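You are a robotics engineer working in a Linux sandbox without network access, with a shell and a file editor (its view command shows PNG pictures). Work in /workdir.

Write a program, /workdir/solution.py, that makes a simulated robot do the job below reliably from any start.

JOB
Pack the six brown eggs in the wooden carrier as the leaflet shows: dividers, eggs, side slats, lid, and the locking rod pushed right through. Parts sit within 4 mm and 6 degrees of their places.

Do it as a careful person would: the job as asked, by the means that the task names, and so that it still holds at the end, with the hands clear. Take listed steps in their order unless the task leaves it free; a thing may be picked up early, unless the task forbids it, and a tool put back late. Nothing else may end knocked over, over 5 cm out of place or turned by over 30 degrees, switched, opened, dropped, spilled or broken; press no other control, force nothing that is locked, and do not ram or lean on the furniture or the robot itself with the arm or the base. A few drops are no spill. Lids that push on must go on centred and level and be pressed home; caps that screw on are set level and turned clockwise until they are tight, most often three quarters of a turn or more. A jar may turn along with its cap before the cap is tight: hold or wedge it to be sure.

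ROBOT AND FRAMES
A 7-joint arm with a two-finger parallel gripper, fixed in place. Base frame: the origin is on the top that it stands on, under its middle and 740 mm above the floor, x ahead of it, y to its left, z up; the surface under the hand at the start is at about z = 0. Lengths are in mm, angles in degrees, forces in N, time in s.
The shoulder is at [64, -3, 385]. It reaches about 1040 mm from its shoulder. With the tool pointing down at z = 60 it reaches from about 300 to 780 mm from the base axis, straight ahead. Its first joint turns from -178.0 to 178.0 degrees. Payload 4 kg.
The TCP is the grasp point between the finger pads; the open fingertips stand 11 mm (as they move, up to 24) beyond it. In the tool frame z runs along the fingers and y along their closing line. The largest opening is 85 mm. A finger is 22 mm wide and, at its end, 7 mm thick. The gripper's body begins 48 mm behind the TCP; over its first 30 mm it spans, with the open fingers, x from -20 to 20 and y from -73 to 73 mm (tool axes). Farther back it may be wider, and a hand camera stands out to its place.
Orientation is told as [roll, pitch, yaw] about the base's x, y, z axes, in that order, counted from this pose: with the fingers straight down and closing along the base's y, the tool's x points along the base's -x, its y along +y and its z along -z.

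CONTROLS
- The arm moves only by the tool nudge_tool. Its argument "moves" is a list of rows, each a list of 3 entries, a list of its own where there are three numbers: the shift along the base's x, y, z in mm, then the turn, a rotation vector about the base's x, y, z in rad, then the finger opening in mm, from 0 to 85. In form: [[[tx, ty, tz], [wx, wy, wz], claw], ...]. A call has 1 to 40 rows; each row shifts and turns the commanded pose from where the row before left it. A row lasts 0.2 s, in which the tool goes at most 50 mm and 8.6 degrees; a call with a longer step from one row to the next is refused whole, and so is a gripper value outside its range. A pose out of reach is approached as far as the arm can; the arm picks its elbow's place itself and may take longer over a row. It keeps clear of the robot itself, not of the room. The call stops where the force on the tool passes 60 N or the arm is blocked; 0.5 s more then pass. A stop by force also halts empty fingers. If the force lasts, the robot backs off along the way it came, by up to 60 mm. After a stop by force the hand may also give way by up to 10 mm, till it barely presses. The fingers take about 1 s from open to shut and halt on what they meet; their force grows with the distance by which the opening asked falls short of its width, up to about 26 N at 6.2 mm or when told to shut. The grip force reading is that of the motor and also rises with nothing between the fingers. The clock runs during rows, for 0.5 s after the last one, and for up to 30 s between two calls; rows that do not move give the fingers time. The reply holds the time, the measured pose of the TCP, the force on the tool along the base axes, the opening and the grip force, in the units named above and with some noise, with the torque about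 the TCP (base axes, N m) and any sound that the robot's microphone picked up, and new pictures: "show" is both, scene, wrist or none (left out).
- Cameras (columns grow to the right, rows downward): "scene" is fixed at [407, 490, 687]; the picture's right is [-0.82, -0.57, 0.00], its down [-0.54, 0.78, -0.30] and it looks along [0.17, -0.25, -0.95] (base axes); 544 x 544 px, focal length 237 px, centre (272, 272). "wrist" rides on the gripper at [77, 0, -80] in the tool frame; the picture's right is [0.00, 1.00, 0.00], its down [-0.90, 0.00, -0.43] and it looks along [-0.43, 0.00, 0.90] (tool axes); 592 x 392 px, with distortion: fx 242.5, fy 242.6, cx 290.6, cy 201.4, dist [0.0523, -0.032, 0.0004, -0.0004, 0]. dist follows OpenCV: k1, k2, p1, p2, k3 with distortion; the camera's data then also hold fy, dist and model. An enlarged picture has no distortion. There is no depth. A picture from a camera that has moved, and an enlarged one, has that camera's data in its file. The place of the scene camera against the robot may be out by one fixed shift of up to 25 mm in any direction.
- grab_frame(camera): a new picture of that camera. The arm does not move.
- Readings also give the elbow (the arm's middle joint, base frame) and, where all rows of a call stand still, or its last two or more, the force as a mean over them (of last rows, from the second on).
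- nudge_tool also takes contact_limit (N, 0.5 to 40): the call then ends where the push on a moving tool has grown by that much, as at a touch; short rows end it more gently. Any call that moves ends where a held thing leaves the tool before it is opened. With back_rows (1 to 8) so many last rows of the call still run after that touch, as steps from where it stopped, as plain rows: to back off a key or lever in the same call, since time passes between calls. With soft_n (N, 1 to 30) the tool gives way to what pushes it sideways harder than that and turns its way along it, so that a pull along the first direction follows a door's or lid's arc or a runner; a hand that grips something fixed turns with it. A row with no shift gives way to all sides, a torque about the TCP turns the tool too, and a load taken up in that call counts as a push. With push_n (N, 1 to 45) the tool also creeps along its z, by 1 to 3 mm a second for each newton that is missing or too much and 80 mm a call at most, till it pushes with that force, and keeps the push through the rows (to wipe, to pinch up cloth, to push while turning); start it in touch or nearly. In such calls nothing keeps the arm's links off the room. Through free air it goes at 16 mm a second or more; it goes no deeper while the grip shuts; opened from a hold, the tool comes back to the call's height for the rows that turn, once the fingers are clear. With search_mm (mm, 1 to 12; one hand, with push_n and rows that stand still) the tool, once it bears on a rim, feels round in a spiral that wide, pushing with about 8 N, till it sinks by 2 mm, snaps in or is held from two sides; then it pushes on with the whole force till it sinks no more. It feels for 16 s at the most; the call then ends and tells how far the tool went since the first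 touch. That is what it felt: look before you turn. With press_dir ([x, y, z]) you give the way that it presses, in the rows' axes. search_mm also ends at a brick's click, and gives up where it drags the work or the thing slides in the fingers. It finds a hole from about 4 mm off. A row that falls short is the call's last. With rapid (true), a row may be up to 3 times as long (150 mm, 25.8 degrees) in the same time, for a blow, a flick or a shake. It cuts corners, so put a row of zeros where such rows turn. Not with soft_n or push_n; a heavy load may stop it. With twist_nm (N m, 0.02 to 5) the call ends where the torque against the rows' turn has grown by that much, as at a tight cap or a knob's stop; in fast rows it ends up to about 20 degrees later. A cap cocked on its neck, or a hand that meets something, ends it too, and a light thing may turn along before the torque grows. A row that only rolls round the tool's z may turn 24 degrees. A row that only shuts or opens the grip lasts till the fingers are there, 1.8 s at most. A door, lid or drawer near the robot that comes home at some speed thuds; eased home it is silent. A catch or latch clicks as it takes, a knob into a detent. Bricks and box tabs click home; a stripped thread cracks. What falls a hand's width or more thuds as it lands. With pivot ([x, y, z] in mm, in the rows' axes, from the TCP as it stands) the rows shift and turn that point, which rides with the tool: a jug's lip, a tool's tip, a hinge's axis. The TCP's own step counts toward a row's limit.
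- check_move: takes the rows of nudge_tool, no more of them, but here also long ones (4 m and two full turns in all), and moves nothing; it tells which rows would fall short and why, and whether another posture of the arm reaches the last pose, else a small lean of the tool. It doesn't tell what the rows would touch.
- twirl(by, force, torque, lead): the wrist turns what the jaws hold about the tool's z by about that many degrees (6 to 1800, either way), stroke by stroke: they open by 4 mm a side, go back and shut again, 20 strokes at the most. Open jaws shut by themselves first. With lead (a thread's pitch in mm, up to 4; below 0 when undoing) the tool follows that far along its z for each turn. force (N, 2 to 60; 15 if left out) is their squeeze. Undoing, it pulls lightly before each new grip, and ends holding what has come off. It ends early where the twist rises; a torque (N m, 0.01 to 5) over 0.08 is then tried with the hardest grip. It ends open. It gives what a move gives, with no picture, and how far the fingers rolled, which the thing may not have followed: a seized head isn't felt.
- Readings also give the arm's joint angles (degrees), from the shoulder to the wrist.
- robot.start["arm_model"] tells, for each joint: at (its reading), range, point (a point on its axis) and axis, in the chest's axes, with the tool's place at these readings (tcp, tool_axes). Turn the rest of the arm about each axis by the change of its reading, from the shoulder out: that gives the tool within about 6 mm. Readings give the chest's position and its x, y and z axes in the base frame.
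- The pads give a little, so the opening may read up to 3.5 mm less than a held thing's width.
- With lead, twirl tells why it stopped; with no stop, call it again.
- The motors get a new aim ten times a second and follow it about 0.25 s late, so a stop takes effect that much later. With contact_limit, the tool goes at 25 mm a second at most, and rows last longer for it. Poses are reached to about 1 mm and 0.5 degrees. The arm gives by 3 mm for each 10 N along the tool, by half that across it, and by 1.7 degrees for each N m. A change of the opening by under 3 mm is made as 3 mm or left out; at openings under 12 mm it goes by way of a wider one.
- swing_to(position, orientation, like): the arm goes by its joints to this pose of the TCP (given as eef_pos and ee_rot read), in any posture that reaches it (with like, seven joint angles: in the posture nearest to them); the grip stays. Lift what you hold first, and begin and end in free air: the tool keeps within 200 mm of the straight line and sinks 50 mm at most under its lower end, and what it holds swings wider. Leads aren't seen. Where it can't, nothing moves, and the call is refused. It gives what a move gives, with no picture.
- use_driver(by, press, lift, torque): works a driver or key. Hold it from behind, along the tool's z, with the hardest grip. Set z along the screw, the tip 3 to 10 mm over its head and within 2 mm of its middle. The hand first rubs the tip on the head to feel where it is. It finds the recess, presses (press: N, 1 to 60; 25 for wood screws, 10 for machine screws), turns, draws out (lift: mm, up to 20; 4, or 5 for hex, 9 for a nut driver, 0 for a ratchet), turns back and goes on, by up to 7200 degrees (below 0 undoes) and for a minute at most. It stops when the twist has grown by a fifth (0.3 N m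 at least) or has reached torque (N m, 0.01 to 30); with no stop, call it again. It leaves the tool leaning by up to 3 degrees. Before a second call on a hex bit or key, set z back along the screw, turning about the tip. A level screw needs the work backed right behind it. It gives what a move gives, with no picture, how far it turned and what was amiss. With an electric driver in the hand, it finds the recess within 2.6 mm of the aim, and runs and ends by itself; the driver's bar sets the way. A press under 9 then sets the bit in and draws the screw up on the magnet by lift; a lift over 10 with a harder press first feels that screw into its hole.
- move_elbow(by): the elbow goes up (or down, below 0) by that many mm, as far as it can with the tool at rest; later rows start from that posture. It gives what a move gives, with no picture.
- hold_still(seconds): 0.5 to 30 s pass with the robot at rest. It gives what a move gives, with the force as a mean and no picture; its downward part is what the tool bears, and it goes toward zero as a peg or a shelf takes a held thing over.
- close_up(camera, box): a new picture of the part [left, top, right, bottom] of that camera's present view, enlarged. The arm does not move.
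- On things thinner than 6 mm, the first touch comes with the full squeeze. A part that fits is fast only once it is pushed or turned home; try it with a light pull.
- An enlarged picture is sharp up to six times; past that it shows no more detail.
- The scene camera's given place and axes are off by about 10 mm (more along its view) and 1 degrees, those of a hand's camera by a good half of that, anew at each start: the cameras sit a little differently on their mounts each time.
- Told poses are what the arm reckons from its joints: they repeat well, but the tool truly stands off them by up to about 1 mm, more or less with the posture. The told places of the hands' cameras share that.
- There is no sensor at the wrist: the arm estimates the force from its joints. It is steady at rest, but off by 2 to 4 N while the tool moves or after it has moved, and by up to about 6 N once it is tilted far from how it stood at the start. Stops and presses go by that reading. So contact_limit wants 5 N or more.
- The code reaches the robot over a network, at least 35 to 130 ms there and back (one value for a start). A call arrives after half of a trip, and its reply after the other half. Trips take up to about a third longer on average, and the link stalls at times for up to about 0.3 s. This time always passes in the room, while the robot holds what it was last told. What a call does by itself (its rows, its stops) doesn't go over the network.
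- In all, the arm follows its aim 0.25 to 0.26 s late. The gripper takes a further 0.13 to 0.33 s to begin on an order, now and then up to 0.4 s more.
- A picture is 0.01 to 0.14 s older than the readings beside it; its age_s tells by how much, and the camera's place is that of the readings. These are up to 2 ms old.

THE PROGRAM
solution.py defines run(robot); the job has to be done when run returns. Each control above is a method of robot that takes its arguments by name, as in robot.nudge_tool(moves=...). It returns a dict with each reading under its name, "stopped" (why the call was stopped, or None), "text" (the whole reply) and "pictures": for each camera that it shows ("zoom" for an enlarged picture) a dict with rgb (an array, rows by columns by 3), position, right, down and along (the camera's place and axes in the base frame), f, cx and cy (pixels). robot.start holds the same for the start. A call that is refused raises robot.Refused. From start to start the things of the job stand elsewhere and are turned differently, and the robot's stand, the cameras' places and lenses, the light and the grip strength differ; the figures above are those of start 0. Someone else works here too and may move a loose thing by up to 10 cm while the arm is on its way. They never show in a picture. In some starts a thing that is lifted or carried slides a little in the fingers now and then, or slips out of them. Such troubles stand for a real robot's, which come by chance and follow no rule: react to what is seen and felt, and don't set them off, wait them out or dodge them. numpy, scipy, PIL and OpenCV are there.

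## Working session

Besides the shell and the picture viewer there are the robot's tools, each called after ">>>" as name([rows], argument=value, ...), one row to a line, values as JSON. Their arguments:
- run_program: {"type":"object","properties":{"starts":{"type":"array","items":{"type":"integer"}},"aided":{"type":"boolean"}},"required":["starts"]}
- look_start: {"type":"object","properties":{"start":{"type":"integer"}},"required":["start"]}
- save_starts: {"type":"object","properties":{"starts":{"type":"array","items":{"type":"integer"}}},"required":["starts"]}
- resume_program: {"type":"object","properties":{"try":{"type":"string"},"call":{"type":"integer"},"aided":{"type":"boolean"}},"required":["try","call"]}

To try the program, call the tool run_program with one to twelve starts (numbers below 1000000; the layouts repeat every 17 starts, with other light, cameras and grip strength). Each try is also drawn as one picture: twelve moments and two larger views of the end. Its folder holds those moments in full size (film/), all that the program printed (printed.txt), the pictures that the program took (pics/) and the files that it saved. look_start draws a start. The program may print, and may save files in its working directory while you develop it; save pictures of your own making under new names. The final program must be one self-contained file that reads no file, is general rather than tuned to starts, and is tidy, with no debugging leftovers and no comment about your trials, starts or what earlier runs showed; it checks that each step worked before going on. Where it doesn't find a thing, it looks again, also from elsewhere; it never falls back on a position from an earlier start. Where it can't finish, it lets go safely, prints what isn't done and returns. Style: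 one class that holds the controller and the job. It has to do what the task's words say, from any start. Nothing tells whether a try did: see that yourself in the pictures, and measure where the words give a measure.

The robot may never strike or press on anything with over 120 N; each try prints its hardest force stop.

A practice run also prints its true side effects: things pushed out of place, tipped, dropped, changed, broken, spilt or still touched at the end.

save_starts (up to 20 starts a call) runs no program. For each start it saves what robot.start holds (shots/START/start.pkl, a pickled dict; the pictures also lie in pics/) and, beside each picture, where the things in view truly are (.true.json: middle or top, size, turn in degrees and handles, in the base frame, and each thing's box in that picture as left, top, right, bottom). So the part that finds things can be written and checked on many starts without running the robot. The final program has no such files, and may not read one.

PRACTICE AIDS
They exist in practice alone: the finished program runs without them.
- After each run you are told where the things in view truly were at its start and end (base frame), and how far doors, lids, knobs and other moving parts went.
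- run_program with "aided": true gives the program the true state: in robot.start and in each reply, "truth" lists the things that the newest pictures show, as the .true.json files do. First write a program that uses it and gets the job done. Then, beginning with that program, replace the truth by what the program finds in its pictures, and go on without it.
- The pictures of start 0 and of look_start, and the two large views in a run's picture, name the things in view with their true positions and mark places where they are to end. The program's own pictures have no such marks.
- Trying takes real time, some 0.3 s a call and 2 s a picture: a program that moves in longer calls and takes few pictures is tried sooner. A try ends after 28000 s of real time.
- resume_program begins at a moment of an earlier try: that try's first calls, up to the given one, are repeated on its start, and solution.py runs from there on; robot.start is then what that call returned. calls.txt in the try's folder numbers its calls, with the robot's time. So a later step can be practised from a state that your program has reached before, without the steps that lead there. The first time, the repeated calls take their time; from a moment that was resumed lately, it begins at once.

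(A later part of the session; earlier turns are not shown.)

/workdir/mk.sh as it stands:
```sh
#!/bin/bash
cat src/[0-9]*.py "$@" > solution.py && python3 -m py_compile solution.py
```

```bash
cd /workdir && sed -n 200,520p src/5_job.py
```

```text
        return self.farthest_shift(part, before) > (5 if part.kind == "egg" else 2.5)

    def over(self, seat, by=0.0):
        """The tool pose that holds the part so far above a seat in the carrier."""
        return self.raised(self.carrier.pose @ seat @ self.inv(self.held.in_hand), by)

    def bring(self, seat, by, zoom):
        """Carries the held part to hover above its seat, until it is seen to lie still in the fingers."""
        for _ in range(6):
            if np.linalg.norm((self.over(seat, by) - self.tool)[:3, 3]) > 40 or self.edge_on(self.tool):
                high = self.overhead(self.over(seat), TRAVEL_Z)
                turns = [self.turned(high, (0, 0, turn), high[:3, 3]) for turn in (0, 25, -25, 45, -45)]
                shown = next((tool for tool in turns if self.reachable(tool) and not self.edge_on(tool)), turns[0])
                self.travel(shown)
                if self.see_held(zoom):
                    continue
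                if shown is not turns[0]:
                    self.travel(high)
            seated = self.over(seat, 3)
            if not self.reachable(seated) or self.clearance(seated, self.width, self.held) < 0.5:
                raise RuntimeError("it lies too far askew in the fingers")
            self.reach(self.over(seat, by), contact_limit=10)
            if not self.see_held(zoom):
                return
        raise RuntimeError("it keeps sliding in the fingers")

    def is_seated(self, part, seat):
        """Whether a part lies in its seat, either way round."""
        place = self.carrier.pose @ seat
        if part.kind == "egg":
            return np.linalg.norm((part.pose - place)[:3, 3]) < 3.5 and self.lean_of(part.pose) < self.egg_lean
        return min(self.farthest_shift(part, place @ self.pose(yaw=turn)) for turn in (0, 180)) < 4

    def check_seated(self, part, seat):
        """Looks whether a part that has been let go lies in its seat."""
        shots = [self.look_at(self.carrier, self.yaw_of(self.tool), 250), self.scene_shot(self.carrier)]
        self.see_carrier(shots)
        part.pose = self.carrier.pose @ seat
        if not self.refine(part, shots, (3, 3, 3, 1, 1, 1), 4) or not self.is_seated(part, seat):
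            raise RuntimeError("it is not in its place")

    # ------------------------------------------------------------------ plates

    def plate_grasps(self, plate, seat):
        """The grips on a plate's upper edge that leave room for the hand at its seat, the best first."""
        tilt, offset = PLATES[plate.kind]
        half, _, height = self.shapes[plate.kind].high
        options = sorted(product(range(-21, 31, 3), range(-54, 55, 6)), key=lambda o: abs(o[0] - 1) + abs(o[1]) * 2)
        grasps = [self.backed(self.hand((offset + shift, 0, height - 17), 0, tilt + lean), self.tip_length(4))
                  for lean, shift in options if abs(offset + shift) < half - 12]
        return [grasp for grasp in grasps if self.free(self.carrier.pose @ seat @ grasp, 5, plate)]

    def plate_hold(self, plate, pose, grasps):
        """The first of the grips to be had on a plate at that pose, with the pose turned to suit it; else None."""
        if pose[2, 2] <= -0.1:
            return None
        holds = ((pose @ self.pose(yaw=turn), grasp) for grasp in grasps for turn in (0, 180))
        return next((hold for hold in holds if self.free(hold[0] @ hold[1], 24, plate, 1.5)), None)

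    def fallen_plate_grips(self, plate, pose):
        """The grips, each with its width, for which there is room on a fallen plate at that pose."""
        shape = self.shapes[plate.kind]
        places = [along for along in (0, 15, -15, 30, -30, 45, -45, 70, -70) if abs(along) < shape.high[0] - 9]
        options = product((0, -10, 10, -20, 20), (7, -1), places, (90, -90, 180, 0), (0, 180))
        for tilt, depth, along, roll, heading in options:
            width = shape.high[2] if roll % 180 else 4.5
            tips = self.pose(shape.middle, roll=roll) @ self.hand((along, 0, abs(tilt) / 5.3 - depth), heading, tilt)
            grasp = self.backed(tips, self.tip_length(width))
            if (pose @ grasp)[2, 2] < -0.5 and self.free(pose @ grasp, width + 7, plate, 1.5):
                yield grasp, width

    def flat_at(self, plate, point):
        """The plate's pose if it lay level on its face, with its middle at that point."""
        level = self.pose(point, self.yaw_of(plate.pose), 0, np.copysign(90, plate.pose[2, 1]))
        return level @ self.pose(-self.shapes[plate.kind].middle)

    def laid_flat(self, plate, shift):
        """How a plate would lie, flat on what is under it, after that shift."""
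        shape, point = self.shapes[plate.kind], self.middle_of(plate) + shift
        for point[2] in np.arange(shape.high[1], point[2] + 12)[::-1]:
            if self.gap(self.apply(self.flat_at(plate, point), shape.body), plate) < 2.5:
                break
        return self.flat_at(plate, point)

    def drag(self, plate):
        """Draws a fallen plate to where there is room to grip it, with the fingertips pressing lightly on it."""
        shape, yaw = self.shapes[plate.kind], self.yaw_of(plate.pose)
        above = self.apply(self.raised(plate.pose, 6), shape.body)
        shifts = [length * self.pose(yaw=yaw + turn)[:3, 0]
                  for length in (12, 25, 38, 55, 80) for turn in range(0, 360, 45)]
        shifts = [each for each in shifts if all(self.gap(above + k * each / 8, plate) > -0.5 for k in range(2, 9))]
        useful = (each for each in shifts if any(self.fallen_plate_grips(plate, self.laid_flat(plate, each))))
        outward = self.pose(yaw=self.bearing_of(self.middle_of(plate)))[:3, 0]
        roomy = sorted(shifts, key=lambda each: -self.gap(above + each, plate) - each @ outward / 5)
        for shift in chain(useful, roomy):
            for tilt, along, turn in product((0, -15, 15, -30), (0, 15, -15, 30, -30), (90, -90, 0, 180)):
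                tips = self.hand(self.apply(plate.pose, shape.middle + (along, 0, 0)), yaw + turn, tilt)
                tool = self.raised(self.backed(tips, self.tip_length(20)), 4 + abs(tilt) / 5)
                if all(self.free(self.pose(share * shift) @ tool, 20, plate, 0) for share in (0, 0.5, 1)):
                    self.grip(20)
                    self.travel(self.raised(tool, 30))
                    self.move(self.raised(tool, -4), 2, contact_limit=6)
                    self.move(self.pose(shift * (1 + 4 / np.linalg.norm(shift))) @ self.command, 1.5, push_n=7)
                    self.move(self.raised(self.command, 40))
                    return

    def lay_on_post(self, plate, grasps):
        """Lays a fallen plate on top of a post of the carrier, where the fingers can get at its faces."""
        middle, (x, y, height) = self.shapes[plate.kind].middle, self.middle_of(plate)
        if height < 4.5:
            plate.pose = self.flat_at(plate, (x, y, self.shapes[plate.kind].high[1]))
        elif abs(plate.pose[2, 2]) < 0.2:
            level = self.pose(middle, roll=np.degrees(np.arctan(plate.pose[2, 2] / plate.pose[2, 1])))
            plate.pose = plate.pose @ level @ self.pose(-middle)
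        side = self.bearing_of(self.carrier.pose[:3, 3]) - self.yaw_of(self.carrier.pose)
        rests = [self.pose((x, 0, POST_Z + 2.2), side + turn, 0, 90) @ self.pose(-middle)
                 for turn in (-25, -10, -40, 5, -55) for x in (90, -90)]
        seats = [rest @ self.pose(yaw=turn) for rest in rests
                 if self.plate_hold(plate, self.carrier.pose @ rest, grasps) for turn in (0, 180)]
        plan = next(((grasp, width, seat) for grasp, width in self.fallen_plate_grips(plate, plate.pose)
                     for seat in seats if self.free(self.carrier.pose @ seat @ grasp, width + 7, plate, 0)), None)
        if plan is None:
            self.drag(plate)
            raise RuntimeError("it lay where the fingers could not get at it")
        grasp, width, seat = plan
        self.approach(plate, grasp, width + 7)
        try:
            self.take(plate, plate.pose @ grasp, width)
        except RuntimeError:
            self.let_go(width + 7)
            self.drag(plate)
            raise
        self.lift(40)
        self.bring(seat, 10, self.shapes[plate.kind].corners)
        self.settle(self.over(seat, 3), [self.apply(plate.in_hand, middle)], (0.7, 0.7, 0.7))
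        self.move(self.raised(self.command, -4), 1, contact_limit=8)
        self.let_go(width + 7)
        plate.pose = self.carrier.pose @ seat
        shot = self.look_at(plate, self.yaw_of(self.tool), 220)
        if not self.refine(plate, [shot], self.resting_spread(plate, 6), 8):
            raise RuntimeError("it did not stay on the post")

    def lead_inward(self):
        """Carries the held part straight toward the carrier for half the way; a swing would pass the table's edge."""
        high = self.overhead(self.command, TRAVEL_Z)
        way = (self.carrier.pose - high)[:3, 3] * (0.5, 0.5, 0)
        if np.linalg.norm(way) > 100 and self.reachable(self.pose(way) @ high):
            self.reach(high)
            self.reach(self.pose(way) @ high, 15)

    def place_plate(self, plate, seat):
        half, _, height = self.shapes[plate.kind].high
        if plate.kind == "slat" and self.lean_of(plate.pose) > 90:
            plate.pose = plate.pose @ self.pose((0, 0, height), roll=180)
        grasps = self.plate_grasps(plate, seat)
        hold = self.plate_hold(plate, plate.pose, grasps)
        if hold is None:
            self.lay_on_post(plate, grasps)
            hold = self.plate_hold(plate, plate.pose, grasps)
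        if hold is None:
            raise RuntimeError("it is out of reach")
        plate.pose, grasp = hold
        self.approach(plate, grasp, 24)
        self.take(plate, plate.pose @ grasp, 4.5)
        self.reach(self.pose(25 * plate.pose[2, 2] * plate.pose[:3, 2] + (0, 0, 15)) @ self.command, 8)
        self.lead_inward()
        zoom = [(25, 0, height), (half + 8, 0, height), (half + 8, 0, -10)]
        mouth = (END_WALL_Z if plate.kind == "slat" else CELL_WALL_Z) - seat[2, 3]
        for attempt in range(4):
            self.bring(seat, mouth + 8, zoom)
            if plate.kind == "slat":
                entered = self.enter_slat(seat, 0.4 + 0.45 * attempt) and not self.see_held(zoom)
                bottom = self.over(seat, -1)
            else:
                ends = self.apply(plate.in_hand, [(-half, 0, 0), (half, 0, 0)])
                self.settle(self.over(seat, mouth + 2), ends, (0.4, 0.3, 1))
                entered, bottom = True, self.raised(self.command, -mouth - 3.5)
            if entered:
                self.move(bottom, 3, contact_limit=10)
                if self.tool[2, 3] < self.over(seat, 5)[2, 3]:
                    self.let_go(14)
                    return self.check_seated(plate, seat)
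            self.lift(max(0, self.over(seat, mouth + 18)[2, 3] - self.command[2, 3]))
        raise RuntimeError("it does not go into its slots")

    def enter_slat(self, seat, sweep):
        """Eases the slat's square ends into their grooves: first the end that the camera sees, then the other."""
        def entering(depth, along, across, turn):
            end = self.pose((90 + along, across, END_WALL_Z - CELL_WALL_Z - depth), turn, 2)
            return self.over(seat @ end @ self.pose((-90, 0, 0)))

        start = entering(-2, -1.5, 0, 0)
        self.settle(start, self.apply(self.held.in_hand, [(-90, 0, 0), (90, 0, 0)]), (0.6, 0.4, 1))
        way = [entering(k / 7 - 1, -1.5, sweep * np.sin(k * np.pi / 4), 0) for k in range(37)]
        for k in range(51):
            along, turn = sweep * np.sin(k * np.pi / np.array([11, 5])) * (0.7, 0.8)
            way.append(entering(4.5 + k / 8, 0.5 + along, 0, turn))
        return self.send(way + self.line(way[-1], entering(13, 0, 0, 0), 1), contact_limit=14)

    # -------------------------------------------------------------------- eggs

    def egg_grasp(self, egg, heading, tilt, roll=0.0):
        """The tool pose for a grip above the egg's waist, so that the fingertips stay over the walls of its cell."""
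        height = 8.4 + 7 * np.sin(np.radians(abs(tilt))) + 18 * np.sin(np.radians(abs(roll)))
        tool = self.hand(self.apply(egg.pose, (0, 0, height)), heading, tilt, roll)
        return tool @ self.pose((tilt / 6, 0, -self.tip_length(41)))

    def upright_egg(self, egg, heading):
        """Sets the egg's x, which is free, to face that heading."""
        level = self.pose(egg.pose[:3, 3], heading)
        egg.pose = self.turned(level, self.turn_between((0, 0, 1), egg.pose[:3, 2]), level[:3, 3])

    def place_egg(self, egg, seat):
        cell = (self.carrier.pose @ seat)[:3, 3]
        if np.linalg.norm(egg.pose[:3, 3] - cell) > 8 or self.lean_of(egg.pose) > 25:
            self.fetch_egg(egg, seat)
        for _ in range(6):
            if not self.held:
                self.regrip_egg(egg)
            self.seat_egg(seat)
            released = egg.pose
            if self.see_eggs([egg]) or self.lean_of(egg.pose) > 25:
                raise RuntimeError("it did not stay upright in its cell")
            # An egg that is let go beside the middle of its cup rolls there: the next is aimed that way.
            rolled = (egg.pose - released)[:3, 2] @ self.carrier.pose[:3, :2]
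            self.egg_trim = np.clip(self.egg_trim + 6 * np.clip(rolled, -0.06, 0.06), -1, 1)
            if self.is_seated(egg, seat):
                return
            # Each new grip is a risk to the egg, so the margin that is asked for shrinks.
            self.egg_lean = min(self.egg_lean + 0.1, MOST_LEAN)
        raise RuntimeError("it keeps leaning in its cell")

    def see_eggs(self, eggs):
        """Measures eggs in their cells from three slanting sides. Gives those that were not to be seen."""
        shots = []
        for turn, tilt in ((-15, -5), (-90, -15), (-160, -5)):
            self.see_carrier([self.look_at(self.carrier, self.yaw_of(self.carrier.pose) + turn, 260, tilt)])
            shots.append([self.shoot(self.corners_of(egg)) for egg in eggs])
        shots.append([self.scene_shot(egg) for egg in eggs])
        return [egg for egg, *views in zip(eggs, *shots) if not self.refine(egg, views, (3, 3, 1, 12, 12, 0.01), 5)]

    def straighten_eggs(self):
        """Looks over the packed eggs, and packs anew any that has been jolted out of its seat."""
        for _ in range(12):
            eggs = [thing for thing in self.things if thing.kind == "egg"]
            unseen = self.see_eggs(eggs)
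            amiss = unseen or [egg for egg in eggs if not self.is_seated(egg, egg.seat)]
            if not amiss:
                return
            seat, amiss[0].seat = amiss[0].seat, None
            if unseen:
                self.look_over("egg")
            self.pack("egg", self.place_egg, seat, [(self.carrier.pose @ seat)[:3, 3]])
        raise RuntimeError("an egg keeps leaning in its cell")

    def on_board(self, egg):
        in_cup = self.lean_of(egg.pose) < 10 and abs(egg.pose[2, 3] - RESTS["egg"][0][0]) < 3.5
        return in_cup and not self.in_carrier(egg)

    def study_egg(self, egg):
        """Looks closely at an egg from two sides, which tells whether it stands or lies, and where its point is."""
        shots = [self.look_at(egg, self.bearing_of(egg.pose[:3, 3]), 220, 20, aside) for aside in (-90, 90)]
        lying = [self.pose(egg.pose[:3, 3], heading, 70) for heading in range(0, 360, 60)]
        fits = []
        for egg.pose in (egg.pose, self.upended("egg", egg.pose), *lying):
            for span in (10, 4):
                egg.pose, support = self.fit(egg, shots, (6, 6, 6, 25, 25, 0.01), span)
            fits.append((support + 0.05 * egg.pose[2, 2], egg.pose))
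        support, egg.pose = max(fits, key=lambda each: each[0])
        if support < 0.45:
            raise RuntimeError("it has rolled away")

    def fetch_egg(self, egg, seat):
        if self.mishaps or not self.on_board(egg):
            self.study_egg(egg)
        for _ in range(4):
            if not self.on_board(egg):
                self.stand_egg(egg)
                self.study_egg(egg)
        bearing = self.bearing_of(egg.pose[:3, 3])
        self.upright_egg(egg, bearing)
        tilt = next((each for each in range(0, 45, 2)
                     if self.reachable(self.raised(self.egg_grasp(egg, bearing, each), 30))), None)
        if tilt is None or not self.on_board(egg):
            raise RuntimeError("it does not stand within reach")
        self.approach(egg, self.inv(egg.pose) @ self.egg_grasp(egg, bearing, tilt), 56, (4, 4, 0.3, 0.01, 0.01, 0.01))
        self.take(egg, self.egg_grasp(egg, bearing, tilt), 37.5)
        side = np.sign((self.inv(self.carrier.pose) @ egg.pose)[1, 3])
        self.carry_low(self.over(self.pose((max(seat[0, 3], 0), 105 * side, EGG_SEAT_Z))))
        self.see_held(self.shapes["egg"].corners)
        self.carry_low(self.over_cup(seat))

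    def carry_low(self, target):
        """Carries the held egg to above the target, gently and no higher than it takes to clear all things."""
        egg = self.held
        shell = self.apply(egg.in_hand, self.shapes["egg"].edges[:, :3])
        for height in np.linspace(135, TRAVEL_Z + 5, 6):
            start, end = self.overhead(self.command, height), self.overhead(target, height)
            if all(min(self.gap(self.apply(tool, shell), egg), self.clearance(tool, self.width, egg)) > 3
                   for tool in self.line(start, end, 8)):
                break
        self.reach(start, 8)
        self.reach(end, 12)

    def fallen_egg_grasp(self, egg):
        """A grip on a fallen egg, at best round its waist and from its point; with its width and the opening."""
        def cost(grip):
            tool, short = grip
            _, across, along = egg.pose[:3, 2] @ tool[:3, :3]
            return along + 2 * abs(across) + short / 20 + 0.5 * tool[2, 2] + random.uniform(0, 0.06 * self.mishaps)

        # Mishaps blur the choice, so that a grip that has failed is not tried for ever.
        random = np.random.default_rng(self.mishaps)
        grips = [(self.backed(self.hand(egg.pose[:3, 3], heading, tilt), self.tip_length(41) + short), short)
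                 for heading, tilt, short in product(range(0, 360, 10), range(-20, 41, 10), (-5, 3, 8, 12.5))]
        for tool, _ in sorted(grips, key=cost):
            grasp = self.inv(egg.pose) @ tool
            _, across, along = self.apply(self.inv(grasp), self.egg_outline(1000 * grasp[:3, 0], 180)[:, :3]).T
            if self.free(tool, np.ptp(across) + 8, egg):
                return grasp, np.ptp(across[along < self.tip_length(41)]) - 1.5, np.ptp(across) + 8
        raise RuntimeError("it lies where the fingers cannot get at it")
```

```bash
cd /workdir && sed -n 520,810p src/5_job.py
```

```text
        raise RuntimeError("it lies where the fingers cannot get at it")

    def stand_egg(self, egg):
        """Takes a fallen egg, and stands it as upright as it can in a free cup of the egg board."""
        board = self.find("board")
        grasp, thickness, opening = self.fallen_egg_grasp(egg)
        self.approach(egg, grasp, opening, (3, 3, 3, 3, 3, 0.01))
        self.take(egg, egg.pose @ grasp, thickness)
        self.lift(70)
        shots = [self.shoot(self.apply(self.tool @ egg.in_hand, self.shapes["egg"].corners)), self.scene_shot(egg)]
        self.refine(egg, shots, (4, 4, 4, 15, 15, 0.01), 6)
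        egg.in_hand = self.inv(self.tool) @ egg.pose
        cups = [cup for cup in self.apply(board.pose, PLACES["board"]) if self.gap(cup[None], egg) > 19]
        cups.sort(key=np.linalg.norm)
        for share, turn, cup in product(np.linspace(1, 0, 9), sorted(range(-120, 121, 30), key=abs), cups):
            pose = self.hand((0, 0, 0), self.bearing_of(cup) + turn) @ egg.in_hand
            pose[:3, 3] = cup
            tool = self.turned(pose, share * self.turn_between(pose[:3, 2], (0, 0, 1)), cup) @ self.inv(egg.in_hand)
            if self.free(tool, opening, egg, 3):
                break
        else:
            raise RuntimeError("there is no free cup to stand it in")
        self.travel(self.raised(tool, 35))
        self.move(tool, 5, contact_limit=8)
        self.let_go(opening)

    def regrip_egg(self, egg):
        """Takes a leaning egg up from its cup again, with the hand leaning half as far."""
        heading = self.yaw_of(self.carrier.pose)
        self.upright_egg(egg, heading)
        egg.pose[2, 3] = EGG_SEAT_Z
        roll, pitch, _ = np.clip(self.turn_of(self.pose(yaw=-heading) @ egg.pose) / 2, -7, 7)
        grasps = [self.egg_grasp(egg, heading, -pitch * share, roll * share) for share in (1, 0.5, 0)]
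        tool = next((each for each in grasps if self.clearance(each, 49, egg) > 0.5), grasps[-1])
        self.grip(49)
        self.travel(self.raised(tool, 40))
        self.take(egg, tool, 37.5)
        self.lift(20)

    def over_cup(self, seat):
        """The tool pose that sets the held egg in its cup, as upright and as low as the room for the hand allows."""
        upright = self.over(self.pose((*self.egg_trim, -0.5)) @ seat)
        centre, axes = self.apply(upright, self.held.in_hand[:3, 3]), self.carrier.pose[:3, :3]
        back = self.turn_of(self.hand((0, 0, 0), self.yaw_of(self.carrier.pose)) @ self.inv(upright)) @ axes
        shares = np.linspace(0, 1, 6)
        options = [(back * (first, second, 1), rise)
                   for first, second, rise in product(shares, shares, (0, 1, 2, 4, 7, 11))]
        for turn, rise in sorted(options, key=lambda option: np.hypot(*option[0][:2]) + 8 * option[1]):
            tool = self.raised(self.turned(upright, axes @ turn, centre), rise)
            if all(self.clearance(self.raised(tool, by), 45, self.held) > -0.3 for by in (-1.2, 20)):
                return tool
        raise RuntimeError("it lies too deep in the fingers")

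    def seat_egg(self, seat):
        """Measures the held egg above its cell, where both cameras see it well, and sets it down."""
        self.reach(self.raised(self.over_cup(seat), 40), 8, contact_limit=10)
        self.see_held(self.shapes["egg"].corners)
        tool = self.over_cup(seat)
        if not all(self.move(self.raised(tool, by), 5, contact_limit=9) for by in (35, 2.5)):
            raise RuntimeError("it met something on its way into the cell")
        self.settle(self.raised(tool, 2.5), [self.held.in_hand[:3, 3]], (0.3, 0.3, 0.5))
        self.move(self.raised(self.command, -2.5))
        self.let_go(45)

    # ------------------------------------------------------------- lid and rod

    def place_lid(self, lid, seat):
        grips = [(-90, 0, 16)] + [(0, tilt, 69.4) for tilt in range(0, 31, 5)]
        for (heading, tilt, thickness), turn in ((grip, turn) for grip in grips for turn in (0, 180)):
            grasp = self.backed(self.hand((0, 0, 10 + tilt / 5), heading, tilt), self.tip_length(thickness))
            if self.reachable(self.raised(lid.pose @ self.pose(yaw=turn) @ grasp, 30)):
                lid.pose = lid.pose @ self.pose(yaw=turn)
                break
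        else:
            raise RuntimeError("it is out of reach")
        opening = min(OPEN, thickness + 20)
        self.approach(lid, grasp, opening)
        self.take(lid, lid.pose @ grasp, thickness)
        self.lift(30)
        mouth = POST_Z - END_WALL_Z
        for attempt in range(4):
            self.bring(seat, mouth + 8, self.shapes["lid"].corners)
            self.settle(self.over(seat, mouth + 2), self.apply(lid.in_hand, [(-85, 0, 0), (85, 0, 0)]), (0.4, 0.4, 1))
            # The lid is set down without pressure, so as not to jolt the eggs.
            self.ease_down(mouth + 2.4, 0.6 * attempt * self.carrier.pose[:3, 0])
            if self.tool[2, 3] < self.over(seat, 4)[2, 3]:
                self.let_go(opening)
                return self.check_seated(lid, seat)
            self.lift(self.over(seat, mouth + 12)[2, 3] - self.command[2, 3])
        raise RuntimeError("it does not go down over the posts")

    def rod_seat(self, tip, pitch=0.0, yaw=0.0):
        """The rod's pose in the carrier with its tip at that x, slanted about the first bore."""
        return self.pose((-90, 0, BORE_Z), yaw, pitch) @ self.pose((tip - 25, 0, 0))

    def tip_of(self, pose):
        """Where in the carrier the tip of a rod at that pose is."""
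        return self.apply(self.inv(self.carrier.pose) @ pose, (115, 0, 0))

    def threaded(self, thing):
        """Whether the thing is a rod that passes through the carrier's first bore."""
        along, *aside = self.apply(self.inv(thing.pose) @ self.carrier.pose, (-90, 0, BORE_Z))
        return thing.kind == "rod" and abs(along) < 115 and np.hypot(*aside) < 5

    def unrolled(self, pose):
        return self.pose(pose[:3, 3], self.yaw_of(pose), -np.degrees(np.arcsin(pose[2, 0])))

    def rolled(self, pose, grasp, rod, room):
        """The rod's pose, rolled no farther than it takes for the hand to have reach and room; else None."""
        poses = (self.unrolled(pose) @ self.pose(roll=roll)
                 for roll in sorted(range(-40, 41, 4), key=lambda angle: abs(angle - 1) * (1 + (angle < 0))))
        return next((each for each in poses if self.free(each @ grasp, ROD_OPENING, rod, room)), None)

    def rod_grasp(self, rod):
        """A grip for which there is reach and room, as near the rod's middle as may be."""
        deep = product([(10, 8)], (0, -10), (-10, 5, 20, 35))
        shallow = sorted(product([(6, 1), (3, 1)], (0, -10, -20, 15), (-10, 5, 20, 35, 48, 60)), key=lambda o: o[2])
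        for (depth, room), tilt, along in chain(deep, shallow):
            grasp = self.backed(self.hand((along, 0, 0), 0, tilt), self.tip_length(12) - depth)
            pose = self.rolled(rod.pose, grasp, rod, room)
            if pose is not None:
                rod.pose = pose
                return grasp
        raise RuntimeError("it is out of reach")

    def place_rod(self, rod, seat):
        if not self.threaded(rod):
            self.start_rod(rod)
        for _ in range(5):
            tip = self.see_rod(rod)
            if tip > self.apply(seat, (115, 0, 0))[0] - 1.7:
                return
            self.advance_rod(rod, tip)
        raise RuntimeError("it does not go right through")

    def start_rod(self, rod):
        """Takes the rod by its middle, slides it into the first post and leaves it hanging there."""
        grasp = self.rod_grasp(rod)
        self.approach(rod, grasp, ROD_OPENING, (4, 3, 3, 0.01, 1, 1))
        self.take(rod, rod.pose @ grasp, 12)
        self.lift(28)
        # The knob may lie under the plate that the robot stands on.
        overlap = self.corners_of(self.stand)[:, 0].max() + 15 - self.corners_of(rod)[:, 0].min()
        self.move(self.pose((max(overlap, 0), 0, 0)) @ self.command, 10, contact_limit=10)
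        zoom = [(20, 0, 0), (140, 0, 20), (140, 0, -20)]
        for _ in range(4):
            self.check_carrier()
            before = self.rolled(self.carrier.pose @ self.rod_seat(-105), grasp, rod, 3)
            if before is None:
                raise RuntimeError("there is no room for it before the carrier")
            roll = self.inv(self.carrier.pose @ self.rod_seat(-105)) @ before
            self.bring(self.rod_seat(-105) @ roll, 0, zoom)
            tip_and_middle = self.apply(rod.in_hand, [(115, 0, 0), (0, 0, 0)])
            self.settle(self.over(self.rod_seat(-99) @ roll), tip_and_middle, (2, 0.5, 0.5))
            if all(self.feed_rod(rod, self.rod_seat(tip) @ roll, zoom) for tip in (-83, -60)):
                tip = 4 + rod.in_hand[0, 3]
                if self.move(self.over(self.rod_seat(tip) @ roll), 5, contact_limit=10):
                    self.move(self.over(self.rod_seat(tip, -7) @ roll))
                    return self.let_go(ROD_OPENING)
            self.reach(self.over(self.rod_seat(-108) @ roll), 5)
        raise RuntimeError("it does not go into the first post")

    def feed_rod(self, rod, seat, zoom):
        """Moves the rod on. Tells whether its tip is in the bore, with neither carrier nor rod having given way."""
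        if not self.move(self.over(seat), 2, contact_limit=9):
            return False
        shots, known = self.held_shots(zoom), self.carrier.pose
        if self.shows_carrier(shots[1]):
            steady = self.see_carrier(shots[1:]) and self.farthest_shift(self.carrier, known) < 4
        else:
            support = self.fit(self.carrier, shots[:1], (1.5, 1.5, 0.3, 0.03, 0.03, 0.3), 3)[1]
            steady = support > 0.3 or not self.shows_carrier(shots[0])
        return steady and self.tip_of(self.fit(rod, shots, (12, 0.5, 1, 0.01, 1, 0.3), 16)[0])[0] > -91

    def see_rod(self, rod):
        """Measures the rod in the carrier from the side. Gives the x of its tip."""
        shots = [self.look_at(rod, self.yaw_of(self.carrier.pose) - 90, 230, 20),
                 self.shoot(self.corners_of(self.carrier)), self.scene_shot(rod)]
        if not self.see_carrier(shots, 10):
            raise RuntimeError("the carrier is no longer where it was")
        tip, fits = self.tip_of(rod.pose)[0], []
        for pitch in (-8, 0):
            rod.pose = self.carrier.pose @ self.rod_seat(tip, pitch)
            fits.append(self.fit(rod, shots, (15, 4, 3, 0.01, 3, 4), 16))
        rod.pose, support = max(fits, key=lambda each: each[1])
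        if support < 0.45:
            raise RuntimeError("it is not to be seen in the carrier")
        rod.pose = self.unrolled(rod.pose)
        return self.tip_of(rod.pose)[0]

    def advance_rod(self, rod, tip):
        """Takes the rod between the posts, where the camera sees its tip, and feeds it through the second post.

        The grip is shallow, so that the fingertips pass over the lid's handle.
        """
        for along in (37, 45, 53, 62, 72, 82, 92, 99, 106, 20):
            tool = self.backed(rod.pose @ self.hand((along, 0, 0), 0), self.tip_length(12) - 4)
            if tip - 115 + along > -68 and self.clearance(tool, ROD_OPENING, rod) > 0.3:
                break
        else:
            raise RuntimeError("there is no room to take it between the posts")
        self.grip(ROD_OPENING)
        self.travel(self.backed(tool, 40))
        self.take(rod, tool, 12)
        rod.origin = None
        if tip < 79:
            self.move(self.over(self.rod_seat(tip)), 2, contact_limit=12)
        for _ in range(3 if tip < 88 else 0):
            self.reach(self.over(self.rod_seat(79)), 4, contact_limit=10)
            self.see_held([(along + 20, 0, 0), (135, 0, 20), (135, 0, -20)])
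            if np.linalg.norm(self.tip_of(rod.pose)[1:] - (0, BORE_Z)) < 1.2:
                break
        self.move(self.over(self.rod_seat(min(110.8, 185 - along))), 2, contact_limit=9)
        self.let_go(ROD_OPENING)

    # ----------------------------------------------------------------- the job

    def put_back(self):
        """Sets what is still held down where it was taken from, and draws the open hand back."""
        part = self.held
        if self.holding() and part.origin is not None:
            tool = part.origin @ self.inv(part.in_hand)
            with suppress(RuntimeError, self.robot.Refused):
                if np.linalg.norm((tool - self.tool)[:3, 3]) > 25:
                    self.travel(self.raised(tool, 90))
                if self.move(self.raised(tool, 10), 5, contact_limit=8):
                    self.ease_down(10, 1.3 * tool[:3, 1])
        self.let_go(self.width + 10 if part else self.claw)

    def pack(self, kind, place, seat, last_seen=()):
        """Finds a part and puts it in its seat. After a mishap it looks at everything anew and begins again."""
        while self.mishaps < MOST_MISHAPS:
            part = self.find(kind, last_seen)
            start = self.middle_of(part)
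            try:
                if not self.is_seated(part, seat):
                    place(part, seat)
                part.seat = seat
                return
            except (RuntimeError, self.robot.Refused) as trouble:
                print(f"Trouble with the {NAMES[kind]}: {trouble}.")
                self.mishaps += 1
                if self.blocks > 1:
                    raise RuntimeError("something unknown is in the way of the arm") from trouble
                if self.held:
                    part.pose = self.tool @ part.in_hand
                places = [self.middle_of(part), start]
                self.put_back()
                places += [self.middle_of(thing) for thing in [part, *self.loose(kind)]]
                last_seen = [np.array([*point[:2], 30]) for point in places]
                self.look_over(kind)
        raise RuntimeError(f"the {NAMES[kind]} could not be put in its place")

    def look_over(self, kind):
        """Forgets where the loose parts of a kind and their holder were, and checks on the carrier and the rest."""
        self.forget([thing for thing in self.things if thing.seat is None
                     and HOLDERS.get(thing.kind, thing.kind) in (HOLDERS.get(kind, kind), "rod rest")])
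        with suppress(RuntimeError):
            self.check_carrier()
        # The hand keeps clear of a known thing, and it is not mistaken for a fallen part.
        for other in ("rack", "rod", "lid", "board"):
            if other != kind:
                self.follow_leads(other, self.tiles, RESTS[other][:1])
        for rod in self.loose("rod"):
            self.things.append(self.thing("rod rest", self.pose((*rod.pose[:2, 3], 0), self.yaw_of(rod.pose))))

    def run(self):
        steps = [("long", self.place_plate, self.pose((0, 0, FLOOR_Z)))]
        steps += [("short", self.place_plate, self.pose((x, 0, FLOOR_Z), -90)) for x in (-NOTCH_X, NOTCH_X)]
        steps += [("egg", self.place_egg, self.pose((*cell, EGG_SEAT_Z))) for cell in CELLS]
        steps += [("slat", self.place_plate, self.pose((0, y, CELL_WALL_Z))) for y in (GROOVE_Y, -GROOVE_Y)]
        steps += [("lid", self.place_lid, self.pose((0, 0, END_WALL_Z))), ("rod", self.place_rod, self.rod_seat(111))]
        try:
            self.move(self.overhead(self.command, SWING_Z))
            self.study_carrier()
            while steps:
                self.pack(*steps[0])
                if [step[0] for step in steps[:2]] == ["egg", "slat"]:
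                    self.straighten_eggs()
                steps.pop(0)
            print("The carrier is packed and locked.")
        except (RuntimeError, self.robot.Refused) as trouble:
            print(f"Stopped: {trouble}. Not done: {', '.join(NAMES[step[0]] for step in steps)}.")
            self.put_back()
        self.move(self.overhead(self.command, 260))


def run(robot):
    EggPacker(robot).run()
```

```bash
cd /workdir && grep -n "RESULT egg\|Trouble\|TRUTH carrier lid\|TRUTH egg carrier" runs/062_start171/printed.txt | cut -c1-200; grep -n "RESULT egg\|Trouble\|TRUTH carrier lid\|TRUTH egg carrier" runs/062_start172/printed.txt | cut -c1-200; cat tmp/lt2.py; ./mk.sh; awk 'length>120' src/*.py; tail -5 solution.py
```

```text
285:RESULT egg [ 0.36  0.16 -0.72  0.46 -0.43  0.05] call 254
336:RESULT egg [-0.18  1.28 -1.04 -0.06 -1.85 -1.76] call 299
422:RESULT egg [ 0.57  0.26 -0.89 -0.06  0.65  0.68] call 378
507:RESULT egg [ 0.03  1.39 -1.25  0.13 -0.93 -1.48] call 456
595:RESULT egg [ 1.06  1.29 -0.87  0.1   0.24 -1.22] call 534
648:RESULT egg [ 0.37  1.26 -0.59  0.08  1.72  0.58] call 581
695:RESULT egg [ 0.25  0.74 -0.99 -0.09  1.5   0.33] call 644
828:   TRUTH carrier lid [709, 379, 15] 44.0 0
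830:Trouble with the lid: it is no longer where it was.
878:   TRUTH carrier lid [452, 46, 180] 51.0 0
884:   TRUTH carrier lid [452, 47, 150] 51.0 0
898:   TRUTH carrier lid [451, 47, 87] 51.0 0
272:RESULT egg [-0.55  0.69 -0.61  0.15 -0.51 -1.76] call 245
357:RESULT egg [-0.5   0.35 -0.79  0.37 -1.23  0.45] call 322
404:RESULT egg [-0.02  0.33 -0.69 -0.26 -0.72  0.4 ] call 363
454:RESULT egg [ 0.08  0.99 -0.94 -0.06 -1.49  0.48] call 407
573:RESULT egg [ 0.08  0.68 -0.82  0.09 -1.89 -1.68] call 517
627:RESULT egg [-0.25  1.43 -0.54  0.09 -3.48 -0.3 ] call 565
771:   TRUTH carrier lid [503, 100, 172] 40.0 0
777:   TRUTH carrier lid [503, 100, 148] 40.0 1
794:   TRUTH carrier lid [504, 100, 87] 40.0 0
import pickle,sys,glob,re,numpy as np
for d in sorted(x for a in sys.argv[1:] for x in glob.glob(f"runs/{a}_start*")):
    txt=open(d+"/printed.txt").read()
    R=[(k,int(c)) for k,c in re.findall(r'RESULT (\w+) .* call (\d+)',txt)]
    if not any(k=='lid' for k,c in R): continue
    egg=max(c for k,c in R if k=='egg'); sl=[c for k,c in R if k=='slat']; lid=[c for k,c in R if k=='lid'][0]
    S=pickle.load(open(d+"/shots.pkl","rb"))
    ph={}
    for sh in S:
        c=sh['call']
        if c<egg-6: continue
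        p=0 if c<sl[0]-14 else 1 if c<lid-8 else 2 if c<lid+45 else 3
        for t in sh['truth']:
            if t['name']=='brown egg':
                key=next((k for k in ph if np.hypot(k[0]-t['centre'][0],k[1]-t['centre'][1])<25),tuple(t['centre'][:2]))
                ph.setdefault(key,['.']*4)[p]=str(t['tilt'])
    print(d[5:],' '.join(''.join(v) if all(len(x)==1 for x in v) else '/'.join(v) for k,v in sorted(ph.items())))
        self.move(self.overhead(self.command, 260))


def run(robot):
    EggPacker(robot).run()
```

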